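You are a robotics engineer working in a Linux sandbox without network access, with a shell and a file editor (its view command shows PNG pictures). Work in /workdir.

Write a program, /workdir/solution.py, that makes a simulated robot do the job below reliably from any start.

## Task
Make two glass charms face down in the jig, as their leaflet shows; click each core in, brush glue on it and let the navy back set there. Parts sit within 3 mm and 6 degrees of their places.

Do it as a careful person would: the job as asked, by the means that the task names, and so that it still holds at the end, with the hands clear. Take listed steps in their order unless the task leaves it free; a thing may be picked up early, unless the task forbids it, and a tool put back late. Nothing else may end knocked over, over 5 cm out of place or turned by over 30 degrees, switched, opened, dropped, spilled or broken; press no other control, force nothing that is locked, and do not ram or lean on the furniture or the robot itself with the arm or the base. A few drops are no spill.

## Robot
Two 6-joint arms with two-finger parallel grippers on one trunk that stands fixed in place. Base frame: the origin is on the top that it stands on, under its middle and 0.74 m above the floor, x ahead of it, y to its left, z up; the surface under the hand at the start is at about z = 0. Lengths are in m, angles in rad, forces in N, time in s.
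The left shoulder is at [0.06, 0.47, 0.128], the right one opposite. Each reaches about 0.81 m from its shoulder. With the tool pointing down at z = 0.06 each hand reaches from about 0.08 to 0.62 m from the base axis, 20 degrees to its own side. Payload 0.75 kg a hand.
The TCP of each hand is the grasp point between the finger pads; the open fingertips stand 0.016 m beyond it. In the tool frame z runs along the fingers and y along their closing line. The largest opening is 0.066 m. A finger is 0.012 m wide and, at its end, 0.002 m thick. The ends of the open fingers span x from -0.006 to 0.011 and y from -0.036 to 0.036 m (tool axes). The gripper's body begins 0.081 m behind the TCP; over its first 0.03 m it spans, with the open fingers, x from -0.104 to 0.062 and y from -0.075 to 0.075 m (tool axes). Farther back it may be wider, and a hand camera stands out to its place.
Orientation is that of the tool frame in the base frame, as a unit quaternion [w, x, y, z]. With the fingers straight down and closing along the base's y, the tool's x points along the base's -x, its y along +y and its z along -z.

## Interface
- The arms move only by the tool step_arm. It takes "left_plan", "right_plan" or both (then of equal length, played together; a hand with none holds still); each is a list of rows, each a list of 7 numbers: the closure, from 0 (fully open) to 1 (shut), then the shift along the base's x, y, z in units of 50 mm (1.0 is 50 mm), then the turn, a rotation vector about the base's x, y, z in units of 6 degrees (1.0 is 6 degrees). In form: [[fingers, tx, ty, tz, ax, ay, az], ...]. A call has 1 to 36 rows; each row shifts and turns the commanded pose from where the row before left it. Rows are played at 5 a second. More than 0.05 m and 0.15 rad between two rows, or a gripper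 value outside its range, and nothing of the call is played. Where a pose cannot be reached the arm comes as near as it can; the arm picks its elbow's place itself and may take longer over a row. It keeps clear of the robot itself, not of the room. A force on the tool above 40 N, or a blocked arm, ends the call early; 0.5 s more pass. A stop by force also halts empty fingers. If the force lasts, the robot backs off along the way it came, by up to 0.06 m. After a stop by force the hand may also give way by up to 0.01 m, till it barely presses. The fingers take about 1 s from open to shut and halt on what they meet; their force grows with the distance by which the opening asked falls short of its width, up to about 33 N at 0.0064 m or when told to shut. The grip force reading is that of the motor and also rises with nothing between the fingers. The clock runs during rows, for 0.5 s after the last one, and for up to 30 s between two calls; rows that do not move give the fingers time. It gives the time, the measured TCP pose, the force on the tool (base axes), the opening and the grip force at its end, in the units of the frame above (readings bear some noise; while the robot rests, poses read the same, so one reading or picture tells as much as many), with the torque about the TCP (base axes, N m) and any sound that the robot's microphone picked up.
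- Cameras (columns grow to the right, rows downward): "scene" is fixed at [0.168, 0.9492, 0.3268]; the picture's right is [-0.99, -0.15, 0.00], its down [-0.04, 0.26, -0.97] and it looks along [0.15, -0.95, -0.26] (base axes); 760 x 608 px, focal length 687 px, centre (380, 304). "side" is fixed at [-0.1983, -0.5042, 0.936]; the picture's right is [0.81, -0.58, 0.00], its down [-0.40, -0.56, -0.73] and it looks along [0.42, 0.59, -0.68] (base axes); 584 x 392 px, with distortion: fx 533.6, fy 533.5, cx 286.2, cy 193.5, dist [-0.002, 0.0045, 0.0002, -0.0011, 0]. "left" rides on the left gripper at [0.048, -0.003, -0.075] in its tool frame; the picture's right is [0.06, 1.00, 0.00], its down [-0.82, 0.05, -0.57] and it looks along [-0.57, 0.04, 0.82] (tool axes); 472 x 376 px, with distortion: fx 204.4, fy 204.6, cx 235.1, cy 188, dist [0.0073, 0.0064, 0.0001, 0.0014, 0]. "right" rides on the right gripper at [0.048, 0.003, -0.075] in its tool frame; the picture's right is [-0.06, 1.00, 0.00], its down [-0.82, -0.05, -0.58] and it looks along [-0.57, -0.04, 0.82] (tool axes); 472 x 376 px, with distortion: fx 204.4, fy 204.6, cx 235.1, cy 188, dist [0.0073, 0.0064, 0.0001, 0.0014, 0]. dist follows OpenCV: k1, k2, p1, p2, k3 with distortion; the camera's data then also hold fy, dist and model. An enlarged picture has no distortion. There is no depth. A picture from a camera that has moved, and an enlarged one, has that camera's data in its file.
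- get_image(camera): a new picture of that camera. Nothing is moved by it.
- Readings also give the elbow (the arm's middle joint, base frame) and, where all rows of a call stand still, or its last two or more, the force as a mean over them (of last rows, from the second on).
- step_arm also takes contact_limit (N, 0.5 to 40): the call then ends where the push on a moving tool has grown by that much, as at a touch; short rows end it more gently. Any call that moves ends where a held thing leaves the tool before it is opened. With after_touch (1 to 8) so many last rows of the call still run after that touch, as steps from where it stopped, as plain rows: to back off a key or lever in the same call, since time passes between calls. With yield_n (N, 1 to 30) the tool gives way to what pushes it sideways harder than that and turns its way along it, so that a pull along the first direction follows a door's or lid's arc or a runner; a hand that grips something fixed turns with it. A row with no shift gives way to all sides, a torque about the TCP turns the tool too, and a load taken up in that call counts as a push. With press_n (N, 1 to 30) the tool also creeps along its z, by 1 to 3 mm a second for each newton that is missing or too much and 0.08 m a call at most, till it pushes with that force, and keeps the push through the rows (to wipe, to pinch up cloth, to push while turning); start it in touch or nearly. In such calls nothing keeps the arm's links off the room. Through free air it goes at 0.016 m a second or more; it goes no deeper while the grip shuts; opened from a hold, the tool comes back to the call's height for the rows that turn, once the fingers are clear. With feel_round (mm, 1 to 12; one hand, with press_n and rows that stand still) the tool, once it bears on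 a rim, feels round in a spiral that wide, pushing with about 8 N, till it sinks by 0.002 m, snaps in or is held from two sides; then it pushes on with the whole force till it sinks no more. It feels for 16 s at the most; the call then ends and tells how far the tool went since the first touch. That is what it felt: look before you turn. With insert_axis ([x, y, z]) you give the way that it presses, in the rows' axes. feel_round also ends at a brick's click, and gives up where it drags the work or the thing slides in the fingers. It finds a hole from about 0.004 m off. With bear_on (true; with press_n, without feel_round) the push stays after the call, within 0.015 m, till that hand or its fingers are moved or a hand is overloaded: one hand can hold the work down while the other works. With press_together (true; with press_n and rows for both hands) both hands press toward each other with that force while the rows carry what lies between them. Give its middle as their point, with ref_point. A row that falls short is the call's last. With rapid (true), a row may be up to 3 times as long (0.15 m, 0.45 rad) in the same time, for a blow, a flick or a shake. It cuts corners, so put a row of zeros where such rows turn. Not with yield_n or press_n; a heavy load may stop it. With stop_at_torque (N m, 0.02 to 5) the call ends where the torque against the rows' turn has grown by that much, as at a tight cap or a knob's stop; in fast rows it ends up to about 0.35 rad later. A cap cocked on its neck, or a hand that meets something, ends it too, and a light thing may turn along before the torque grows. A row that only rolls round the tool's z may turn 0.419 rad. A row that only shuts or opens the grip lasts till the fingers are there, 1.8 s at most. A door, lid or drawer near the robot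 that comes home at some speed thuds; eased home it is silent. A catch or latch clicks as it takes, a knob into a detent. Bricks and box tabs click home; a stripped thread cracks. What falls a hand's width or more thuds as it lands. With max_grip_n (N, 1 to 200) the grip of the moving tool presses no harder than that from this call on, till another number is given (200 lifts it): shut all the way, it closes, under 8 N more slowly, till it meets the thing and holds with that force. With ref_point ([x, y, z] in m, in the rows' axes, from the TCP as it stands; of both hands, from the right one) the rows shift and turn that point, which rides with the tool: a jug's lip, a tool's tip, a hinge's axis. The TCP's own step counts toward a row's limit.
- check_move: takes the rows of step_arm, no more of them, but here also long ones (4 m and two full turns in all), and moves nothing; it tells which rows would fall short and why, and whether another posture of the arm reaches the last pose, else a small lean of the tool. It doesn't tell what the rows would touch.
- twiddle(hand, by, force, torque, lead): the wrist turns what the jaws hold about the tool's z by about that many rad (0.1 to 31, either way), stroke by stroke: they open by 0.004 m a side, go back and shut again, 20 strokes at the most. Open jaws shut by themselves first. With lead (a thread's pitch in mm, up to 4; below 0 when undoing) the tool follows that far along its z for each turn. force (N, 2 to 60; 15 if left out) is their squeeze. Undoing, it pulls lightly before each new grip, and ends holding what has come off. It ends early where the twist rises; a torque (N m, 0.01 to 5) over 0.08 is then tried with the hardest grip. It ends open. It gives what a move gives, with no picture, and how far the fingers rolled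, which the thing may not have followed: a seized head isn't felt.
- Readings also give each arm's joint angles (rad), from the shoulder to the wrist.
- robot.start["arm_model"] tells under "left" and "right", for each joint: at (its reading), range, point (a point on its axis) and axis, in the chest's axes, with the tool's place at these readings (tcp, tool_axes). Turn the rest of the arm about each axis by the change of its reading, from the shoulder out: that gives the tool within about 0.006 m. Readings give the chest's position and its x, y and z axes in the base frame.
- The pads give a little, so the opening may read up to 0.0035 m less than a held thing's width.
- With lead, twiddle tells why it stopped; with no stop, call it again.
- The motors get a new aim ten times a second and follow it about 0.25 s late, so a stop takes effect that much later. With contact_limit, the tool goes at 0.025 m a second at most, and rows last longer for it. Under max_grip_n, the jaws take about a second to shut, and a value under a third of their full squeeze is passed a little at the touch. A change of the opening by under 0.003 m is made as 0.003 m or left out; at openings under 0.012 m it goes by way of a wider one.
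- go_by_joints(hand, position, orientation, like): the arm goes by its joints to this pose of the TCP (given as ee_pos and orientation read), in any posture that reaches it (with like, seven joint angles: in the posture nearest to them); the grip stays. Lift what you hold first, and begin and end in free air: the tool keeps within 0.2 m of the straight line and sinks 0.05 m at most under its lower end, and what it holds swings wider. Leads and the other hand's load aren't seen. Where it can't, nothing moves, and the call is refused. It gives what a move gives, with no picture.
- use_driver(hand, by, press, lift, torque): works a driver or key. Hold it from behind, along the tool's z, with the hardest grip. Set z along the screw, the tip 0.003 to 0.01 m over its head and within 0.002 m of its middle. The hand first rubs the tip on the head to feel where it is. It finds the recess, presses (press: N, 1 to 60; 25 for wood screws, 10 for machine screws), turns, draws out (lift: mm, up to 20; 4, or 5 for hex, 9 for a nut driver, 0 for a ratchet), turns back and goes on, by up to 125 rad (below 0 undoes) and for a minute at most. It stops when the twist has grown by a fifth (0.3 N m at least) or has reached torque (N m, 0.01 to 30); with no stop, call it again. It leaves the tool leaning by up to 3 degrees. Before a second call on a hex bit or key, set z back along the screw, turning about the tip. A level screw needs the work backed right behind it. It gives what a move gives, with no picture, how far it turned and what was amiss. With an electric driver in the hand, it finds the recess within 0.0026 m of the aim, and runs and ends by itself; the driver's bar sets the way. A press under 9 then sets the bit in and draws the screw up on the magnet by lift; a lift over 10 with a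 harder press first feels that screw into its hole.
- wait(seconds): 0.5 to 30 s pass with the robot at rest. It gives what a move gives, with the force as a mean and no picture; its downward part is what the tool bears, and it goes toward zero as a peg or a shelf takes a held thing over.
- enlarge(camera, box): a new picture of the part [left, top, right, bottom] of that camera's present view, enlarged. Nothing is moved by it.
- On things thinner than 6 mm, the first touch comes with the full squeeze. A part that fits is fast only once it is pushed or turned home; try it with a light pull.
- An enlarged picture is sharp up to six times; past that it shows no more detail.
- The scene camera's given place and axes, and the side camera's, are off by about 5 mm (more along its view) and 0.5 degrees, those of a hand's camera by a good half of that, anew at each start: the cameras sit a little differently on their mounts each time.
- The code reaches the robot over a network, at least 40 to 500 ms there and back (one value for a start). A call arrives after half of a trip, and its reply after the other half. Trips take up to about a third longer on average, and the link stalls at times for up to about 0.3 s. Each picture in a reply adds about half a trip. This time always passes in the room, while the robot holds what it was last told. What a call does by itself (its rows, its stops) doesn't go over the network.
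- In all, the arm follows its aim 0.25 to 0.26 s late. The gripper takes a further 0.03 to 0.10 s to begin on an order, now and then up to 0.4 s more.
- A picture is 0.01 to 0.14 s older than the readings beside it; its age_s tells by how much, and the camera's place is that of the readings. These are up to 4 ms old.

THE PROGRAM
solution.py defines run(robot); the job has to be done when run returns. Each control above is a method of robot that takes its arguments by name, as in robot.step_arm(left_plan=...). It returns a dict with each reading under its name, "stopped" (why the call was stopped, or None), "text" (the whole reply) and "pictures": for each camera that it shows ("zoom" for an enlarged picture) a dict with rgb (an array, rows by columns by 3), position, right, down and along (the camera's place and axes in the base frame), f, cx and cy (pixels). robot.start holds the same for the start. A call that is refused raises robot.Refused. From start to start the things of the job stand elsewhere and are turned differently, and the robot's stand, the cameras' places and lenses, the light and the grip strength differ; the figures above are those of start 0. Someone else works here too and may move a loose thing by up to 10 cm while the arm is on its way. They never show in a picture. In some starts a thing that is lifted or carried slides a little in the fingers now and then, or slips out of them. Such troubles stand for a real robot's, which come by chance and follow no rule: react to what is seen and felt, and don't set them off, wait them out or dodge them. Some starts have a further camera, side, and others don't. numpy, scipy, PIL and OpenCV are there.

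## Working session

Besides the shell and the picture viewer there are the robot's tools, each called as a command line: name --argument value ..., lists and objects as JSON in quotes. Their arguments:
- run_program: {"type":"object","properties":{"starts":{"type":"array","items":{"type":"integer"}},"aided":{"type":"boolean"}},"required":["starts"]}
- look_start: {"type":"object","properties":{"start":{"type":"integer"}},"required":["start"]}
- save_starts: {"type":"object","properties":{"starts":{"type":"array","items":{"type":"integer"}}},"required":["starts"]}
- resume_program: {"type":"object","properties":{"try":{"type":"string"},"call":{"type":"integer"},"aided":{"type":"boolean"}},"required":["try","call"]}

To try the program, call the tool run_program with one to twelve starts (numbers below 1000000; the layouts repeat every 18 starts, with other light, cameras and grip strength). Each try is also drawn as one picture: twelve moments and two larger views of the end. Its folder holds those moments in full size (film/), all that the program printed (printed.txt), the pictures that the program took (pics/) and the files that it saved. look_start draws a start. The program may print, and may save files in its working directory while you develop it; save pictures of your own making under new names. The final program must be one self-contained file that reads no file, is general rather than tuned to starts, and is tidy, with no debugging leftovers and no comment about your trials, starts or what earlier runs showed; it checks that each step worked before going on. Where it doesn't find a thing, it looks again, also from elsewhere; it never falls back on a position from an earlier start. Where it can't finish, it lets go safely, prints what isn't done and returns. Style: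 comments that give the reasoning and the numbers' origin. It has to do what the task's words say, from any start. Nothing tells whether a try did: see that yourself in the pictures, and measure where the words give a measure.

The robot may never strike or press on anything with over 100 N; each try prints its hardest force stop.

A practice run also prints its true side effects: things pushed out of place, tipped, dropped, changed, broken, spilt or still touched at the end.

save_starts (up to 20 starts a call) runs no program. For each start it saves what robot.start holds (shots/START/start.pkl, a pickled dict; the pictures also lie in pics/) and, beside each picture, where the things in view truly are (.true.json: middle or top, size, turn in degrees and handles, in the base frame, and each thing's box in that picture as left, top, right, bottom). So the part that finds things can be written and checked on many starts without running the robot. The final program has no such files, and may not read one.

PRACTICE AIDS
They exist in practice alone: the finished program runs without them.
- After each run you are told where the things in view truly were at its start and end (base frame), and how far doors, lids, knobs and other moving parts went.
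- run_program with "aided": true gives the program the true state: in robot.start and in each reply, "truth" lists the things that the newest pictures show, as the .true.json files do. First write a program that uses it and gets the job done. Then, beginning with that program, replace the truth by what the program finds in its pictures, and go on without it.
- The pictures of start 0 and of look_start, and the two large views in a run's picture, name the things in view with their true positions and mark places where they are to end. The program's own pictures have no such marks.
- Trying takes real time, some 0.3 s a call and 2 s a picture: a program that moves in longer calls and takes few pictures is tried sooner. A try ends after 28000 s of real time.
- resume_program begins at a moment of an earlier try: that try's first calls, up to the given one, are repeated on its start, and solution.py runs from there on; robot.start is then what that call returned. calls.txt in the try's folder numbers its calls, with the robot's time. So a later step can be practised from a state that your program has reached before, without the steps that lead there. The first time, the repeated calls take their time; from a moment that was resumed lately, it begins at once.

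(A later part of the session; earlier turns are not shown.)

```bash
cd /workdir && sed -n 420,470p src/70_job.py; cat src/60_bench.py
```

```text
        R = pointing(heading, 27 * DEG)
        above = Pose(R, core + 22 * MM * Z - R @ (self.brush @ (BRUSH_TIP * Z)))
        self.hover(above)
        before = arm.look(core + 18 * MM * Z, 0.11)
        self.fit_brush(before)
        tip, core = self.brush @ (BRUSH_TIP * Z), self.sight_nest(before, side) @ (BACK.seat * Z)
        # Sideways strokes take the first joint only, so the tip keeps its height.
        for offset, length in ((7.5, 13), (0, 19), (-7.5, 13)):
            # The glue takes from 3 mm away, so it begins before the stroke does, and the tip is
            # brought into line well above.
            start = core + (offset * away + (length / 2 - 2) * sideways) * MM
            arm.settle(tip, start + 13 * MM * Z, np.array([2.5, 2.5, 3]) * MM)
            miss = arm.settle(tip, start + 1 * MM * Z, np.array([2, 2, 1]) * MM)
            arm.shift((-length * MM * sideways, 10))
            note("stroke", miss, arm.hand @ tip - core)  # dev
            arm.rise(15 * MM)
        self.hover(above)
        after = arm.look(core + 18 * MM * Z, 0.11)
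        note("pic")  # dev
        face = core + np.sqrt(np.linspace(0.02, 1, 30))[:, None, None] * 15 * MM * spokes(60)
        paler = tones_at(before, face)[0][..., 2] - tones_at(after, face)[0][..., 2] > 0.15
        print("  glued", round(paler.mean(), 2))  # dev
        if paler.mean() < 0.05:
            raise Trouble(f"no glue is seen on the {SIDE_NAMES[side]} core")

    def return_brush(self):
        arm, holder = self.arm, self.boards[-1] @ BRUSH_ON_BOARD
        if self.brush:
            R = pointing(arm.outward(holder.p), 30 * DEG)
            for _ in range(3):
                upright = np.cross(R @ self.brush.R[:, 2], Z)
                R = turn(upright) @ R
                self.hover(Pose(R, holder @ ((HOLDER_TOP + 12 * MM) * Z) - R @ (self.brush @ (BRUSH_TIP * Z))))
                view, holder = self.sight_holder(0.14)
                self.fit_brush(view)
                if (arm.hand @ self.brush).slant < 4 * DEG:
                    break
            # The thin end goes in freely; the handle's shoulder has 1.4 mm of play in the hole.
            shoulder = self.brush @ (40 * MM * Z)
            miss = arm.settle(shoulder, holder @ ((HOLDER_TOP + 4 * MM) * Z), np.array([0.8, 0.8, 2]) * MM)
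            arm.shift(((miss[2] - 7 * MM) * Z, 10))
            arm.open(50 * MM, 1)
            self.brush = None
            arm.shift((20 * MM * Z - 45 * MM * unit(arm.hand.R[:, 2] * [1, 1, 0]), 5))
        self.sight_standing_brush()

    def let_set(self):
        """The hand goes well clear and the glue gets 90 s, twice what it needs."""
        self.go(Pose(pointing(0, 0), self.jig.p + [-0.05, 0.05, 0.2]))
        for _ in range(3):
            self.robot.wait(seconds=30)


# ---------------------------------------------------------------- the bench

SIDES = (1, -1)     # the left and the right nest, each with its board
SIDE_NAMES = {1: "left", -1: "right"}
HOVER = 35 * MM


def note(*_): pass  # dev
class Bench:
    """The left arm, what it knows of the things on the table, and its ways between them."""

    def __init__(self, robot):
        self.robot, self.arm = robot, Arm(robot)
        self.jig, self.leaflet, self.boards = None, None, {}
        self.stacks = {side: [] for side in SIDES}      # what lies on each nest
        self.lying = {}                                 # (part, side): where it was last seen
        self.unsure = set()                             # those of them that need a close look
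        self.brush = None                               # its pose in the tool frame while it is held
        self.flowers = None                             # the print of a back that lay on its stand

    def nest(self, side, jig=None):
        return (jig or self.jig) @ flat(0, side * NEST_Y, NEST_TOP)

    def stand(self, disc, side):
        return self.boards[side] @ Pose(p=disc.place(side))

    def on_stand(self, disc, side):
        pose = self.lying.get((disc, side))
        return pose is not None and np.linalg.norm(pose.p - self.stand(disc, side).p) < 8 * MM

    def fixtures(self):
        """All that stands on the table, but for the loose parts."""
        # The table, the trunk with its foot, and the arm's own foot.
        found = [Block(Pose(), (2000, 2000), 0, 0), Block(Pose(), (0, 0), 28, 1000), Block(Pose(), (0, 0), 55, 85),
                 Block(flat(*self.arm.chain.points[0][:2], 0), (0, 0), 70, 170)]
        if self.leaflet:
            found.append(Slope(self.leaflet))
        if self.jig:
            found += [Block(self.jig, (40, 80), 0, 12), Block(self.jig, (12, 104), 0, 7)]
            for side in SIDES:
                found.append(Block(self.nest(side), (0, 0), 30, 0))
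                found += [Block(self.nest(side).shifted(self.jig.R @ pin), (0, 0), 2, 6) for pin in PINS]
                if self.stacks[side]:
                    found.append(Block(self.nest(side), (0, 0), 21.5, 7.8))
        for side, board in self.boards.items():
            found.append(Block(board, (107.5, 70), 0, 8))
            found += [Block(self.stand(disc, side), (0, 0), 16.3 if disc is GLASS else 12, 0) for disc in DISCS]
            if side > 0:
                found.append(Block(board @ SAMPLE_ON_BOARD, (0, 0), 25, 25))
            else:
                found.append(Block(board @ BRUSH_ON_BOARD, (0, 0), 19, 46))
                if self.brush is None:
                    found.append(Block(board @ BRUSH_ON_BOARD, (0, 0), 12, 124))
        return found

    def obstacles(self, but=None):
        return self.fixtures() + [Block(pose, (0, 0), part.radius / MM, part.height / MM)
                                  for (part, side), pose in self.lying.items() if (part, side) != but]

    # -------- moving about

    def raised(self, pose, height):
        """The angles for a pose lifted to a height, leaning outward as far as the reach needs, or None."""
        axis = unit(np.cross(pose.p - self.arm.chain.points[0], Z))
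        for lean in np.arange(0, 41, 4) * DEG:
            q = self.arm.angles(Pose(turn(axis * lean) @ pose.R, (*pose.p[:2], max(height, pose.p[2]))))
            if q is not None:
                return q
        return None

    def go(self, goal):
        """Up, across and down to a pose in free air, over the lowest way that is clear."""
        arm, obstacles = self.arm, self.obstacles()
        points = np.vstack([finger_points(arm.gap), BODY_POINTS])
        if self.brush:
            points = np.vstack([points, self.brush @ (np.linspace(BRUSH_TIP, BRUSH_TOP, 12)[:, None] * Z)])
        start = arm.hand
        # Near the trunk or the leaflet the hand has no room to turn; then it does so over the jig.
        for detour in ([], [Pose(pose.R, self.jig.p) for pose in (start, goal)] if self.jig else []):
            for height in (0.06, 0.09, 0.13, 0.17, 0.21, 0.26):
                up = [arm.q] + [self.raised(start, z) for z in np.arange(height, start.p[2], -0.04)[::-1]]
                down = [self.raised(goal, z) for z in [*np.arange(height, goal.p[2], -0.04), 0]]
                across = [up[-1]] + [self.raised(pose, height) for pose in detour] + [down[0]]
                if any(q is None for q in up + across + down):
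                    continue
                room = [clearance(obstacles, arm.model.hand(q) @ points)
                        for a, b in zip(across, across[1:]) for q in np.linspace(a, b, 25)]
                # The arm trails and sags by up to 15 mm on its way.
                if min(room) > max(min(25 * MM, room[0] - 3 * MM, room[-1] - 3 * MM), 15 * MM):
                    return arm.follow(up + across[1:-1] + down)
        raise Trouble("there is no clear way")

    def hover(self, goal):
        """Comes to rest at a pose; a second short move takes out the first one's 2 degrees of lag."""
        arm, above = self.arm, goal.shifted(10 * MM * Z)
        if arm.angles(above) is None:
            raise Trouble("a place is out of reach")
        if np.linalg.norm(arm.hand.p - goal.p) > 0.04 or np.linalg.norm(turn_between(arm.hand.R, goal.R)) > 0.3:
            self.go(above)
        arm.follow([arm.q, arm.angles(above)])
        arm.come_down(goal.p - arm.hand.p)

    def possible(self, goal, gap, obstacles, margin, elbow=0.7):
        """Whether the hand can come down to this pose, with the fingers clear by a margin."""
        if clearance(obstacles, goal @ finger_points(gap)) < margin or clearance(obstacles, goal @ BODY_POINTS) < 16 * MM:
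            return False
        return (self.arm.angles(goal, elbow) is not None
                and self.arm.angles(goal.shifted((HOVER + 15 * MM) * Z)) is not None)

    def orientations(self, place, swing=0):
        """Headings and leans for the tool at a place, the easiest first."""
        heading = self.arm.outward(place) + swing * DEG
        options = sorted(((yaw, lean) for yaw in range(-180, 180, 15) for lean in range(-35, 46, 5)),
                         key=lambda o: abs(o[0]) / 40 + abs(o[1]) / 5)
        return [(heading + yaw * DEG, lean * DEG) for yaw, lean in options]

    def look_at(self, place, width, swing=0):
        """A picture of so wide a stretch, from as near and as straight above as there is room for."""
        arm, obstacles = self.arm, self.obstacles()
        if arm.closure:
            arm.open(rows=2)
        for distance in width / 2 + np.array([0, 0.04, 0.09]):
            for yaw, lean in self.orientations(place, swing):
                R = pointing(yaw, lean)
                goal = Pose(R, place - R @ (FINGERTIPS + distance * Z))
                if (clearance(obstacles, goal @ np.vstack([finger_points(arm.OPEN), BODY_POINTS])) > 20 * MM
                        and arm.angles(goal, 0.75) is not None):
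                    self.go(goal)
                    return arm.look(place, width)
        raise Trouble("there is no room to look at a place")

    # -------- getting to know the table

    def prepare(self):
        """Parks the right arm, learns the left arm's errors and finds the things."""
        right = read_pose(self.robot.start, "right").p
        if right[1] > -0.3:
            way = np.array([0.33, -0.40, 0.26]) - right
            rows = int(np.linalg.norm(way) / 0.03) + 1
            self.robot.step_arm(right_plan=[[0, *(way / rows / (50 * MM)).tolist(), 0, 0, 0]] * rows)
        self.arm.open(rows=1)
        views = self.survey()
        calibration = Calibration(self.arm.model)
        self.learn_at_jig(calibration, views)
        # The boards lie far apart, so they show how the arm's foot is tilted.
        things = {side: calibration.add_thing(self.find_board(views, side, DISCS)) for side in SIDES}
        for view in views:
            for thing, outline in [(0, jig_outline)] + [(thing, board_outline) for thing in things.values()]:
                if np.linalg.norm(view.camera.p - calibration.pose(thing).p) < 0.45:
                    calibration.add_view(thing, view, outline, calibration.pose(thing), spread(2, 2, 0.7, 1))
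        calibration.adjust(2, 2)
        # Edges are found to a few tenths of a pixel; a larger misfit means a wrong model.
        if calibration.adjust(0.3) > 0.3:
            raise Trouble("the pictures of the jig and the boards don't agree")
        self.jig = calibration.pose(0)
        self.boards = {side: calibration.pose(thing) for side, thing in things.items()}
        self.lying = {(disc, side): self.stand(disc, side) for disc in DISCS for side in SIDES}
        note("cal", calibration.x, self.jig.R, self.jig.p)  # dev
        self.find_leaflet(views)
        self.find_bezels(views)
        note("state", self)  # dev

    def survey(self):
        views = []
        for x, y, z, lean in SURVEY:
            self.go(Pose(pointing(0, lean * DEG), (x, y, z)))
            views.append(self.arm.look())
        return views

    def learn_at_jig(self, calibration, views):
        arm = self.arm
        found = [Map([view], NEST_TOP, TOP_LOW, TOP_HIGH, 4 * MM).match(
            jig_drawing, 0.1, np.arange(-90, 90, 6) * DEG) for view in views]
        self.jig, score = max(found, key=lambda f: f[1])
        if score < 0.55:
            raise Trouble("the jig isn't in sight")
        calibration.add_thing(self.jig)
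        for yaw, lean, distance in JIG_LOOKS:
            middle = self.jig @ (NEST_TOP * Z)
            camera = pointing(self.jig.yaw + yaw * DEG, lean * DEG) @ arm.model.mount.R
            goal = Pose(camera, middle - distance * camera[:, 2]) @ arm.model.mount.inverse()
            if arm.angles(goal) is None:
                continue
            self.go(goal)
            view = arm.look(middle, 0.2)
            guess, _ = Map([view], NEST_TOP, middle - 0.13, middle + 0.13, 1.5 * MM).match(
                jig_drawing, 0.1, self.jig.yaw + np.arange(-12, 13, 3) * DEG)
            if calibration.add_view(0, view, jig_outline, guess, spread(5, 5, 2, 2)):
                calibration.adjust(3, 2)
                self.jig = calibration.pose(0)
        if len(calibration.edges) < len(JIG_LOOKS) / 2:
            raise Trouble("the jig isn't seen well enough")
        calibration.add_fingers(arm.look(arm.hand @ (5 * MM * Z), 0.075))

    def find_board(self, views, side, discs, where=lambda points: True):
        plan = Map(views, 8 * MM, TOP_LOW, TOP_HIGH, 3 * MM)
        board, score = plan.match(board_drawing(side, discs), 0.136, np.arange(-180, 180, 6) * DEG, where(plan.points))
        if score < 0.45:
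            raise Trouble("a board isn't in sight")
        nearest = sorted(views, key=lambda view: np.linalg.norm(view.camera.p - board.p))[:3]
        return Fit(nearest, board_outline, board, spread(3, 0, 0, 2.5)).pose

    def find_boards_again(self):
        """Someone may have moved a board, with what lies on it."""
        views = self.survey()
        for side, old in self.boards.items():
            discs = [disc for disc in DISCS if self.on_stand(disc, side)]
            new = self.find_board(views, side, discs, lambda points: np.linalg.norm(points - old.p, axis=-1) < 0.15)
            # An emptied board looks the same when turned round.
            if abs(wrap(new.yaw - old.yaw)) > np.pi / 2:
                new = new @ flat(0, 0, 0, np.pi)
            print("board", side, (new.p - old.p) * 1e3, round(wrap(new.yaw - old.yaw) / DEG))  # dev
            self.boards[side] = new
            for disc in discs:
                self.lying[disc, side] = self.stand(disc, side)

    def find_leaflet(self, views):
        self.leaflet, score = Map(views, 0, TOP_LOW, TOP_HIGH, 3 * MM).match(
            leaflet_drawing, 0.201, np.arange(-30, 31, 2) * DEG)
        if score < 0.5:
            raise Trouble("the leaflet isn't in sight")

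    def unclaimed(self, points, but, apart):
        """Which of these places lie before the leaflet and apart from the round things that are known."""
        known = [pose.p for key, pose in self.lying.items() if key != but]
        known += [self.nest(side).p for side in SIDES if self.stacks[side] or but is None]
        known += [self.boards[1] @ SAMPLE_ON_BOARD.p, self.boards[-1] @ BRUSH_ON_BOARD.p]
        free = (self.leaflet.inverse() @ points)[..., 0] < -15 * MM
        for place in known:
            free &= np.linalg.norm((points - place)[..., :2], axis=-1) > apart
        return free

    def find_bezels(self, views):
        """The two likeliest places; a close look will tell whether bezels lie there."""
        plan = Map(views, 5 * MM, TOP_LOW, TOP_HIGH, 1.5 * MM)
        where, found = self.unclaimed(plan.points, None, 22 * MM), []
        for _ in SIDES:
            found.append(plan.match(bezel_drawing, 0.029, [0], where)[0])
            where &= np.linalg.norm(plan.points - found[-1].p, axis=-1) > 30 * MM
        for side, bezel in zip(SIDES, sorted(found, key=lambda bezel: -bezel.p[1])):
            self.lying[BEZEL, side] = bezel
            self.unsure.add((BEZEL, side))

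    def find_turn(self, part, views, pose):
        """The pose turned as a bezel's tab or a back's print shows it, or None if they aren't seen.

        The other discs look the same however they are turned.
        """
        if part is BEZEL:
            pose, contrast = find_tab(views, pose)
            return pose if contrast > 0.2 else None
        if part is BACK and self.flowers is not None:
            pose, correlation = max((find_print(view, pose, self.flowers) for view in views), key=lambda f: f[1])
            print("  print", round(correlation, 2))  # dev
            return pose if correlation > 0.4 else None
        return pose

    def examine(self, part, side, place):
        """Looks at a place from two sides; notes the part's pose if it lies there."""
        views = [self.look_at(place * [1, 1, 0] + 10 * MM * Z, 0.11, swing) for swing in (30, -30)]
        fit = max((fit_resting([view], part, place) for view in views), key=lambda fit: fit.support)
        note("fits", fit)  # dev
        print("  examine", part.name, fit.pose.p * 1e3, round(fit.pose.slant / DEG), round(fit.support, 2), np.array(features(fit.views[0], fit.pose, part.height)))  # dev
        # Where the turn can't be seen, it most likely is what it was.
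        pose = self.find_turn(part, views, fit.pose @ flat(0, 0, 0, self.lying[part, side].yaw - fit.pose.yaw))
        if fit.support < 0.72 or pose is None or not self.unclaimed(pose.p, (part, side), 8 * MM):
            return False
        self.lying[part, side] = pose
        self.unsure.discard((part, side))
        return True

    def search(self, part, side):
        """Looks for a part where it was, then around there, then over the whole work top."""
        last = self.lying[part, side].p * [1, 1, 0]
        if self.examine(part, side, last):
            return
        self.find_boards_again()
        grid = [np.array([x, y, 0]) for x in (0.14, 0.27, 0.40) for y in np.arange(-0.12, 0.53, 0.128)]
        tried = []
        for middle in [self.lying[part, side].p * [1, 1, 0]] + sorted(grid, key=lambda p: np.linalg.norm(p - last)):
            view = self.look_at(middle, 0.22)
            note("pic")  # dev
            plans = [Map([view], z, middle - 0.12, middle + 0.12, 0.7 * MM) for z in (3 * MM, 11 * MM, 20 * MM)]
            scores = np.stack([plan.rings(part.radius) for plan in plans])
            points = np.stack([plan.points for plan in plans])
            scores *= self.unclaimed(points, (part, side), 10 * MM)
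            for _ in range(3):
                for place in tried:
                    scores *= np.linalg.norm((points - place)[..., :2], axis=-1) > 12 * MM
                print("  ring", points.reshape(-1, 3)[scores.argmax()] * 1e3, scores.max().round(2))  # dev
                if scores.max() < 0.5:
                    break
                tried.append(points.reshape(-1, 3)[scores.argmax()])
                if self.examine(part, side, tried[-1]):
                    return
        raise Lost(f"the {SIDE_NAMES[side]} {part.name} is nowhere to be seen")
```

```bash
cd /workdir && cat src/40_arm.py src/50_room.py src/20_shapes.py
```

```text
# ---------------------------------------------------------------- the arm

class Trouble(Exception):
    """Something went otherwise than planned."""


class Dropped(Trouble):
    """The held thing has left the fingers."""


class Lost(Trouble):
    """A trouble that trying again won't mend."""


class Missing(Trouble):
    """A thing isn't where it was last seen."""


def read_pose(reply, hand):
    return Pose(Rotation.from_quat(np.roll(reply[hand + "_orientation"], -1)).as_matrix(),
                reply[hand + "_ee_pos"])


class Arm:
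    """The left arm. The poses that go in and out are true ones, not the motors' readings."""
    OPEN = 66 * MM
    GRID = 0.1 * MM      # the commanded position is kept to this step, so rows are whole steps

    def __init__(self, robot):
        self.robot, self.model, self.closure = robot, Model(robot.start), 0.0
        self.chain, self.snaps = self.model.chain, 0
        # What each joint loses when it turns round (rad); a first figure that each lift corrects.
        self.slack = np.array([0, 27, 15, 0, 7, 0]) * 1e-3
        self.take(robot.start)

    def take(self, reply):
        self.reply, self.gap = reply, reply["left_finger_gap"]
        self.snaps += "snap" in str(reply.get("heard"))
        self.q = self.chain.refined(read_pose(reply, "left"),
                                    np.array(reply["left_joint angles"])[self.chain.used])

    @property
    def hand(self):
        return self.model.hand(self.q)

    def outward(self, point):
        """The heading from the shoulder to a point."""
        away = point - self.chain.points[0]
        return np.arctan2(away[1], away[0])

    def angles(self, goal, elbow=0.55):
        """The readings that belong to a pose with the elbow up, or None if it is out of reach.

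        A nearly straight elbow or wrist can't set the hand finely and makes the force reading wild.
        """
        heading = self.outward(goal.p)
        roll = np.arctan2(-goal.R[0, 1], goal.R[1, 1]) - heading
        q = self.chain.inverse(self.model.foot.inverse() @ goal, [-heading, 0.2, 1.5, 0, 1.4, wrap(roll)])
        if q is None:
            return None
        q = wrap(q - self.model.offsets)
        in_range = (q > self.chain.low + 0.08).all() and (q < self.chain.high - 0.08).all()
        return q if in_range and q[2] > elbow and q[4] > 0.25 else None

    def play(self, poses, turning=True, **options):
        """Rows that lead from the first of these commanded poses through the others."""
        places = np.round(np.array([pose.p - poses[0].p for pose in poses]) / self.GRID) * self.GRID
        rows = [[self.closure, *(shift / (50 * MM)), *(turning * turn_between(a.R, b.R) / (6 * DEG))]
                for shift, a, b in zip(np.diff(places, axis=0), poses, poses[1:])]
        for first in range(0, len(rows), 36):
            self.take(self.robot.step_arm(left_plan=np.array(rows[first:first + 36]).tolist(), **options))
            if "left the tool" in (self.reply["stopped"] or ""):
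                raise Dropped("the held thing has left the fingers")
            if self.reply["stopped"]:
                return False
        return True

    def shift(self, *legs, **options):
        """Moves without turning; each leg is a shift and the number of rows for it."""
        steps = [np.zeros(3)] + [np.asarray(by) / rows for by, rows in legs for _ in range(rows)]
        return self.play([Pose(p=p) for p in np.cumsum(steps, 0)], False, **options)

    def follow(self, way):
        """Goes through these joint angles, in rows of some 35 mm and 0.125 rad at most."""
        poses = [self.chain.forward(way[0])]
        for a, b in zip(way, way[1:]):
            fine = [self.chain.forward(q) for q in np.linspace(a, b, 9)]
            rows = 8 * max(max(np.linalg.norm(v.p - u.p) / 0.035, np.linalg.norm(turn_between(u.R, v.R)) / 0.125)
                           for u, v in zip(fine, fine[1:]))
            poses += [self.chain.forward(q) for q in np.linspace(a, b, int(rows) + 2)[1:]]
        if not self.play(poses):
            raise Trouble("the arm was stopped on its way: " + str(self.reply["stopped"]))
        if np.linalg.norm(self.chain.forward(self.q).p - poses[-1].p) > 0.05:
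            raise Trouble("the arm fell short")

    def open(self, gap=OPEN, rows=3):
        self.closure = 1 - gap / self.OPEN
        self.shift((np.zeros(3), rows))

    def shut(self, force):
        self.closure = 1.0
        self.shift((np.zeros(3), 1), max_grip_n=force)

    def look(self, point=None, width=None):
        """A picture: the whole of it, or so wide a stretch around a point."""
        if point is None:
            reply = self.robot.get_image(camera="left")
        else:
            whole = self.robot.start["pictures"]["left"]
            size = np.array(np.shape(whole["rgb"])[1::-1], float)
            local = self.model.camera(self.q).inverse() @ point
            box = size * np.clip(whole["f"] * width / local[2] / size[1], 1 / 6, 1)
            middle = [whole["cx"], whole["cy"]] + whole["f"] * local[:2] / local[2]
            corner = np.clip(middle - box / 2, 0, size - box)
            reply = self.robot.enlarge(camera="left", box=np.r_[corner, corner + box].tolist())
        return View(next(iter(reply["pictures"].values())), self.model, self.q, self.gap)

    def come_down(self, by):
        """Shifts by this much, ending in a slow, slanted descent.

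        The joints stick anywhere within some millimetres of their command. Coming from the
        same side each time, with every joint still moving, they stop within about 0.4 mm.
        """
        sideways = unit(np.cross(Z, self.hand.p - self.chain.points[0]))
        run_up = 20 * MM * Z + 7 * MM * sideways
        last = 3 * MM * unit(run_up)
        if not self.shift((by + run_up, 2), (last - run_up, 3), (-last, 12), (np.zeros(3), 3)):
            raise Trouble("the hand met something: " + str(self.reply["stopped"]))

    def settle(self, point, place, within):
        """Brings a point of the hand down to a place, as often as it takes; returns the last miss."""
        # The first descent can end 5 mm low, so it stops well above.
        self.come_down(place + 7 * MM * Z - self.hand @ point)
        free = self.reply["left_contact_force"][2]
        for attempt in range(15):
            # Later misses are mostly scatter, so they are only partly made up for.
            self.come_down((place - self.hand @ point) * (1 if attempt < 2 else 0.6))
            miss = place - self.hand @ point
            if np.linalg.norm(miss / within) < min(1.1 + 0.1 * attempt, 1.6):
                return miss
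            # In free air this reading scatters by 2 N.
            if miss[2] < -1.5 * MM and self.reply["left_contact_force"][2] > free + 7:
                raise Trouble("the hand rests on something")
        raise Trouble("the hand doesn't come to rest at its place")

    def rise(self, by):
        """Goes straight up after a descent.

        Left alone, the wrist would start before the stickier shoulder and elbow and drag the
        fingertips 5 mm sideways. So each joint's slack is taken up first, the shoulder's
        with a little to spare: by itself it lifts nearly straight.
        """
        start, q = self.chain.forward(self.q), self.q
        way = [q]
        for height in np.linspace(0, by, 2 + int(by / (6 * MM)))[1:]:
            step = self.chain.inverse(start.shifted(height * Z), way[-1])
            if step is None:
                break
            way.append(step)
        sense = np.sign(way[-1] - q)
        slack = sense * (self.slack + [0, 0.004, 0, 0, 0, 0])
        way = [q, q + slack / 2] + [step + slack for step in way]
        if not self.play([self.chain.forward(step) for step in way]):
            raise Trouble("the hand was held back: " + str(self.reply["stopped"]))
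        lost = np.clip((way[-1] - self.q) * sense, self.slack / 2, self.slack * 1.5)
        self.slack += 0.3 * (lost - self.slack)


# ---------------------------------------------------------------- knowing the room

# Places and leans of the tool from which the hand camera sees the whole work top.
SURVEY = [(0.28, 0.08, 0.24, 0), (0.17, 0.10, 0.25, 0), (0.19, 0.30, 0.25, 0),
          (0.30, 0.36, 0.25, 0), (0.39, 0.33, 0.25, 10), (0.35, 0.10, 0.25, 15)]
TOP_LOW, TOP_HIGH = (0.02, -0.24), (0.62, 0.62)
# Looks at the jig: headings and leans that turn each wrist joint over a wide range, and distances
# from which it fills the picture. The close ones come last, when the errors are roughly known.
JIG_LOOKS = [(0, -15, 0.21), (-90, -20, 0.21), (-140, 5, 0.21), (-170, -20, 0.19), (-100, 10, 0.21),
             (-45, -25, 0.19), (5, 10, 0.21), (50, -20, 0.19), (90, 0, 0.19), (20, -5, 0.16),
             (-50, 10, 0.18), (-70, -5, 0.15)]


class Block:
    """Something standing on the table: a rectangle with a rounded border, up to a height."""

    def __init__(self, pose, half, radius, top):
        self.back, self.half, self.radius, self.top = pose.inverse(), np.array(half) * MM, radius * MM, top * MM

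    def distance(self, points):
        local = self.back @ points
        beside = np.linalg.norm((np.abs(local[..., :2]) - self.half).clip(0), axis=-1) - self.radius
        return np.maximum(beside, local[..., 2] - self.top)


class Slope:
    """The leaflets, which stand in a row and lean back by 32 degrees."""

    def __init__(self, foot):
        self.foot, self.out = foot.p, foot.R @ [-np.cos(32 * DEG), 0, np.sin(32 * DEG)]

    def distance(self, points):
        return (points - self.foot) @ self.out


def clearance(obstacles, points):
    return min(obstacle.distance(points).min() for obstacle in obstacles)


class Calibration:
    """Learns the arm's errors, and where the jig and the boards lie, from their edges in pictures."""

    def __init__(self, model):
        self.model, self.x = model, np.zeros(len(Model.SPREAD))
        self.first, self.edges, self.fingers = [], [], []

    def add_thing(self, guess):
        self.first.append(guess)
        self.x = np.r_[self.x, 0, 0, 0]
        return len(self.first) - 1

    def pose(self, thing, x=None):
        along, across, yaw = (self.x if x is None else x)[len(Model.SPREAD):].reshape(-1, 3)[thing]
        return self.first[thing].nudged(np.array([along, across, 0, 0, 0, yaw]))

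    def misfit(self, x):
        self.model.set(x)
        # The arm's own scatter blurs the things' edges, but not the fingers'.
        return np.concatenate([m.misfit(self.pose(thing, x).inverse() @ m.view.camera) / 3
                               for thing, m in self.edges] + [m.misfit(self.model.mount) for m in self.fingers])

    def adjust(self, softness, rounds=3):
        """Fits all edges so far; returns their median misfit."""
        sigma = np.r_[Model.SPREAD, [0.03, 0.03, 0.1] * len(self.first)]
        self.x = least_squares(self.misfit, sigma, softness, self.x, rounds)
        return np.median(np.abs(self.misfit(self.x)))

    def add_view(self, thing, view, outline, guess, doubt):
        fit = Fit([view], outline, guess, doubt)
        if fit.support > 0.6:
            self.edges.append((thing, fit.matches[0]))
        return fit.support > 0.6

    def add_fingers(self, view):
        for reach in (16, 8, 4, 2.5):
            self.fingers = [Matches(view, self.model.mount, finger_outline(view.gap), reach, masked=False)]
            self.adjust(reach / 4, 2)


# ---------------------------------------------------------------- shapes
# Lengths are measured from pictures of the things, in mm.

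LIGHTER = np.ones(3)

# A finger's inner face in the tool frame, y counted outward from half the opening: a point
# 25 mm up its back, the two corners of its tip, and a point 25 mm up its front.
FINGER = np.array([[13.4, 13.0, -10.1], [8.6, -0.1, 14.9], [-1.35, -0.1, 15.05], [-10.25, 2.3, -9.95]]) * MM
FINGER_END = 1.8 * MM    # thickness of the tip
PAD_CORNER, PAD_WIDTH = np.array([9.3, 0, 15.8]) * MM, 11 * MM    # the corner on the camera's side
FINGERTIPS = PAD_CORNER - PAD_WIDTH / 2 * X                       # the middle of their ends

NEST_Y = 40 * MM         # the nests' middles along the jig
NEST_TOP = 20 * MM


def finger_corners(side, gap):
    return (FINGER + Y * gap / 2) * [1, side, 1]


def grip_point(lean, height):
    """The middle of the pads at this height over their lowest corner, in the tool frame."""
    back = min(height / max(np.sin(abs(lean)), 1e-6), PAD_WIDTH) / 2
    up = (height - back * np.sin(abs(lean))) / np.cos(lean)
    return PAD_CORNER - [back if lean >= 0 else PAD_WIDTH - back, 0, up]


def finger_points(gap):
    """Points on the fingers' last 25 mm, in the tool frame."""
    half = gap / 2 / MM
    rings = [(15.8, -1.7, 9.5, 2), (11, -3.5, 10, 4.2), (5, -5.5, 11, 7), (-10, -10.5, 13.5, 13)]
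    return np.array([(x, side * (half + y), z) for z, front, back, thick in rings for side in (-1, 1)
                     for x in np.linspace(front, back, 4) for y in (0, thick)]) * MM


# The gripper's body, with the motor's box and the camera (the robot's description and pictures).
BODY_POINTS = np.array([(x, y, z) for x in np.linspace(-115, 65, 10) for y in np.linspace(-75, 75, 9)
                        for z in (-81, -135)] + [(x, y, z) for x in (-20, 28) for y, z in (
                            (-105, -115), (-60, -45), (0, -45), (60, -45), (105, -115))]) * MM


def finger_outline(gap):
    edges = []
    for side in (-1, 1):
        back, near, far, front = finger_corners(side, gap)
        edges += [segment(near + side * FINGER_END * Y, back, X, LIGHTER, 16),
                  segment(near, far, -side * Y, LIGHTER, 12),
                  segment(far, front, -side * Y, LIGHTER, 16)]
    return sum(edges[1:], edges[0])


def jig_outline(eye, empty=True):
    """The jig's edges that turn away from the eye: there no wall or shadow lies beside them."""
    edges = []
    for side in (-1, 1):
        nest = Pose(p=side * NEST_Y * Y)
        rim = circle(29.8 * MM, 19.5 * MM, -LIGHTER, 90).placed(nest)
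        edges.append(rim[rim.facing(eye) < -0.05])
        if empty:
            hole = circle(16.35 * MM, 20.4 * MM, LIGHTER, 60).placed(nest)
            edges.append(hole[hole.facing(eye) > 0.05])
    corners = np.array([[1, 1, 1], [-1, 1, 1], [-1, -1, 1], [1, -1, 1]]) * [39.9, 79.9, 11.0] * MM
    for a, b in zip(corners, np.roll(corners, -1, 0)):
        edge = segment(a, b, np.cross(unit(b - a), Z), [-0.1, 0.5, 0.8], 24)   # brown to grey
        passing = edge.points + (eye - edge.points) * (NEST_TOP - a[2]) / (eye[2] - a[2])
        clear = np.hypot(passing[:, 0], np.abs(passing[:, 1]) - NEST_Y) > 32 * MM
        edges.append(edge[clear & (edge.facing(eye) < -0.03)])
    return sum(edges[1:], edges[0])


def board_outline(eye):
    """Where a board's green mat meets its wooden border."""
    corners = np.array([[1, 1, 1], [-1, 1, 1], [-1, -1, 1], [1, -1, 1]]) * [103, 65.3, 8] * MM
    edges = [segment(a, b, np.cross(unit(b - a), Z), [1, 0.6, 0.3], 20)
             for a, b in zip(corners, np.roll(corners, -1, 0))]
    return sum(edges[1:], edges[0])


BEZEL_RADIUS, BEZEL_HEIGHT, BEZEL_MOUTH, BEZEL_LIP = np.array([21.5, 7.8, 20.12, 17.2]) * MM
TAB_TOP = 7.3 * MM
PINS = 24.3 * MM * spokes(8)[1::2]     # around each nest; they leave a bezel 0.8 mm of play


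def passing(points, eye, z):
    """How far from the z axis the lines of sight to these points cross the height z."""
    at = points + (eye - points) * (z - points[:, 2:]) / (eye[2] - points[:, 2:])
    return np.hypot(at[:, 0], at[:, 1])


def rim_outline(eye):
    """Both edges of a bezel's top. Polished brass is bright or dark as the light falls."""
    return circle(BEZEL_RADIUS, BEZEL_HEIGHT, 0, 96) + circle(BEZEL_MOUTH, BEZEL_HEIGHT, 0, 96)


class Part:
    """A kind of round part. Its frame is in the middle of its wall's foot.

    `seat` is the frame's height over the nest when the part is in place, and `stand` its place
    on the left board; the right board is the mirror image. `to_brass` is the change of colour
    from its face to the bezel around it.
    """
    dome, contrast = 0.0, 0.2
    force = 4                 # a card buckles under a hard grip

    def __init__(self, name, radius, height, seat, stand=(0, 0, 0), to_brass=0):
        self.name, self.radius, self.height, self.seat = name, radius * MM, height * MM, seat * MM
        self.stand, self.face = np.array(stand) * MM, circle(self.radius, self.height, to_brass, 96)
        self.points = self.radius * spokes(24) + self.height * Z

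    def place(self, side):
        return self.stand * [1, side, 1]

    def outline(self, eye):
        """The far half of the top edge and the near half of the foot."""
        top, foot = circle(self.radius, self.height, 0), circle(self.radius, 0, 0)
        return top[top.facing(eye) < 0] + foot[foot.facing(eye) > 0]

    def in_bezel(self, pose):
        """Its outline in a bezel's frame, less what the bezel's wall hides."""
        face = self.face.placed(pose)
        return lambda eye: face[(face.points[:, 2] > BEZEL_HEIGHT)
                                | (passing(face.points, eye, BEZEL_HEIGHT) < BEZEL_MOUTH - 0.3 * MM)]


class Bezel(Part):
    """The brass ring. Its x axis runs along its tab."""
    force = 12

    def __init__(self):
        super().__init__("bezel", BEZEL_RADIUS / MM, BEZEL_HEIGHT / MM, 0)
        tab = np.array([(27, 0), (33, -5), (33, 5), (38, -4), (38, 4), (40.5, 0)]) * MM
        self.points = np.vstack([self.points, np.c_[tab, [TAB_TOP] * len(tab)]])

    def outline(self, eye):
        foot, lip = circle(BEZEL_RADIUS, 0, 0), circle(BEZEL_LIP, 1.2 * MM, 0)
        return (rim_outline(eye) + foot[passing(foot.points, eye, BEZEL_HEIGHT) > BEZEL_RADIUS + 0.5 * MM]
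                + lip[passing(lip.points, eye, BEZEL_HEIGHT) < BEZEL_MOUTH - 0.5 * MM])


class Glass(Part):
    """Clear but for a pale ring at its rim; its dome hangs under its frame."""
    dome, contrast = 5 * MM, 0.06

    def __init__(self):
        super().__init__("glass", 19.2, 2, 1.3, (-75, 35, 19), (0.1, -0.2, -1))
        self.face += circle(18.1 * MM, self.height, (0, 0.4, 1), 96)

    def outline(self, eye):
        return super().outline(eye) + circle(18.1 * MM, self.height, 0)


BEZEL, GLASS = Bezel(), Glass()
PICTURE = Part("picture", 19.1, 1, 3.5, (5, -35, 18), (-0.3, -0.6, -1))
CORE = Part("core", 19, 3, 6, (5, 35, 18), (-1, -1, -0.6))      # it sinks by 1 mm when it clicks
BACK = Part("back", 19, 1, 8, (77, -35, 18))
DISCS = [GLASS, PICTURE, CORE, BACK]

# The brush and its holder share a frame while it stands there: on the table under their middle.
BRUSH_ON_BOARD = Pose(p=np.array([71, -35, 0]) * MM)
SAMPLE_ON_BOARD = Pose(p=np.array([74, 38, 0]) * MM)     # a finished charm, at the same place on the left
BRUSH_GRIP = 70 * MM
BRUSH_RADIUS, BRUSH_TIP, BRUSH_TOP, HOLDER_RADIUS, HOLDER_TOP = np.array([8, 14, 122, 17, 44]) * MM


def flanks(eye, low, high):
    """The two straight edges of an upright cylinder or cone; its ends are (radius, height)."""
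    angle, half = np.arctan2(eye[1], eye[0]), np.arccos(low[0] / np.hypot(eye[0], eye[1]))
    left, right = (segment(low[0] * out + low[1] * Z, high[0] * out + high[1] * Z, out, 0, 24)
                   for out in (turn(Z * (angle + half)) @ X, turn(Z * (angle - half)) @ X))
    return left + right


def band(eye, radius, z, change):
    """The near half of a ring at which an upright cylinder changes colour, going up."""
    ring = circle(radius, z, change, 48)
    ring = ring[ring.facing(eye) > 0.3]
    return Outline(ring.points, ring.along, Z, change)


def holder_outline(eye):
    foot, top = circle(HOLDER_RADIUS, 8 * MM, [-0.2, 1, 0.8]), circle(HOLDER_RADIUS, HOLDER_TOP, 0)
    sight = unit((top.points - eye)[:, :2])
    beside_brush = np.abs(sight[:, 0] * eye[1] - sight[:, 1] * eye[0]) > BRUSH_RADIUS + 1.5 * MM
    return (foot[foot.facing(eye) > 0] + top[beside_brush | (top.facing(eye) > 0)]
            + flanks(eye, (HOLDER_RADIUS, 8 * MM), (HOLDER_RADIUS, HOLDER_TOP)))


def standing_brush_outline(eye):
    """The blue handle with its pale label."""
    return (flanks(eye, (8.1 * MM, HOLDER_TOP), (8.1 * MM, BRUSH_TOP))
            + band(eye, 8.15 * MM, 62.1 * MM, [1, 0.6, 0.3]))


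def held_brush_outline(eye):
    """Below the fingers: the label's end, the blue handle, the golden ferrule and the grey bristles."""
    bristles, ferrule, neck, shoulder, label = np.array(
        [[3.35, 18.2], [3.45, 25.1], [4.5, 38.1], [7.95, 41.5], [8.05, 62.1]]) * MM
    return (flanks(eye, bristles, ferrule) + flanks(eye, ferrule, neck) + flanks(eye, shoulder, label)
            + band(eye, *ferrule, [0.2, 0, -1]) + band(eye, *neck, [-1, -0.3, 0.7]) + band(eye, *label, [1, 0.6, 0.3]))
```

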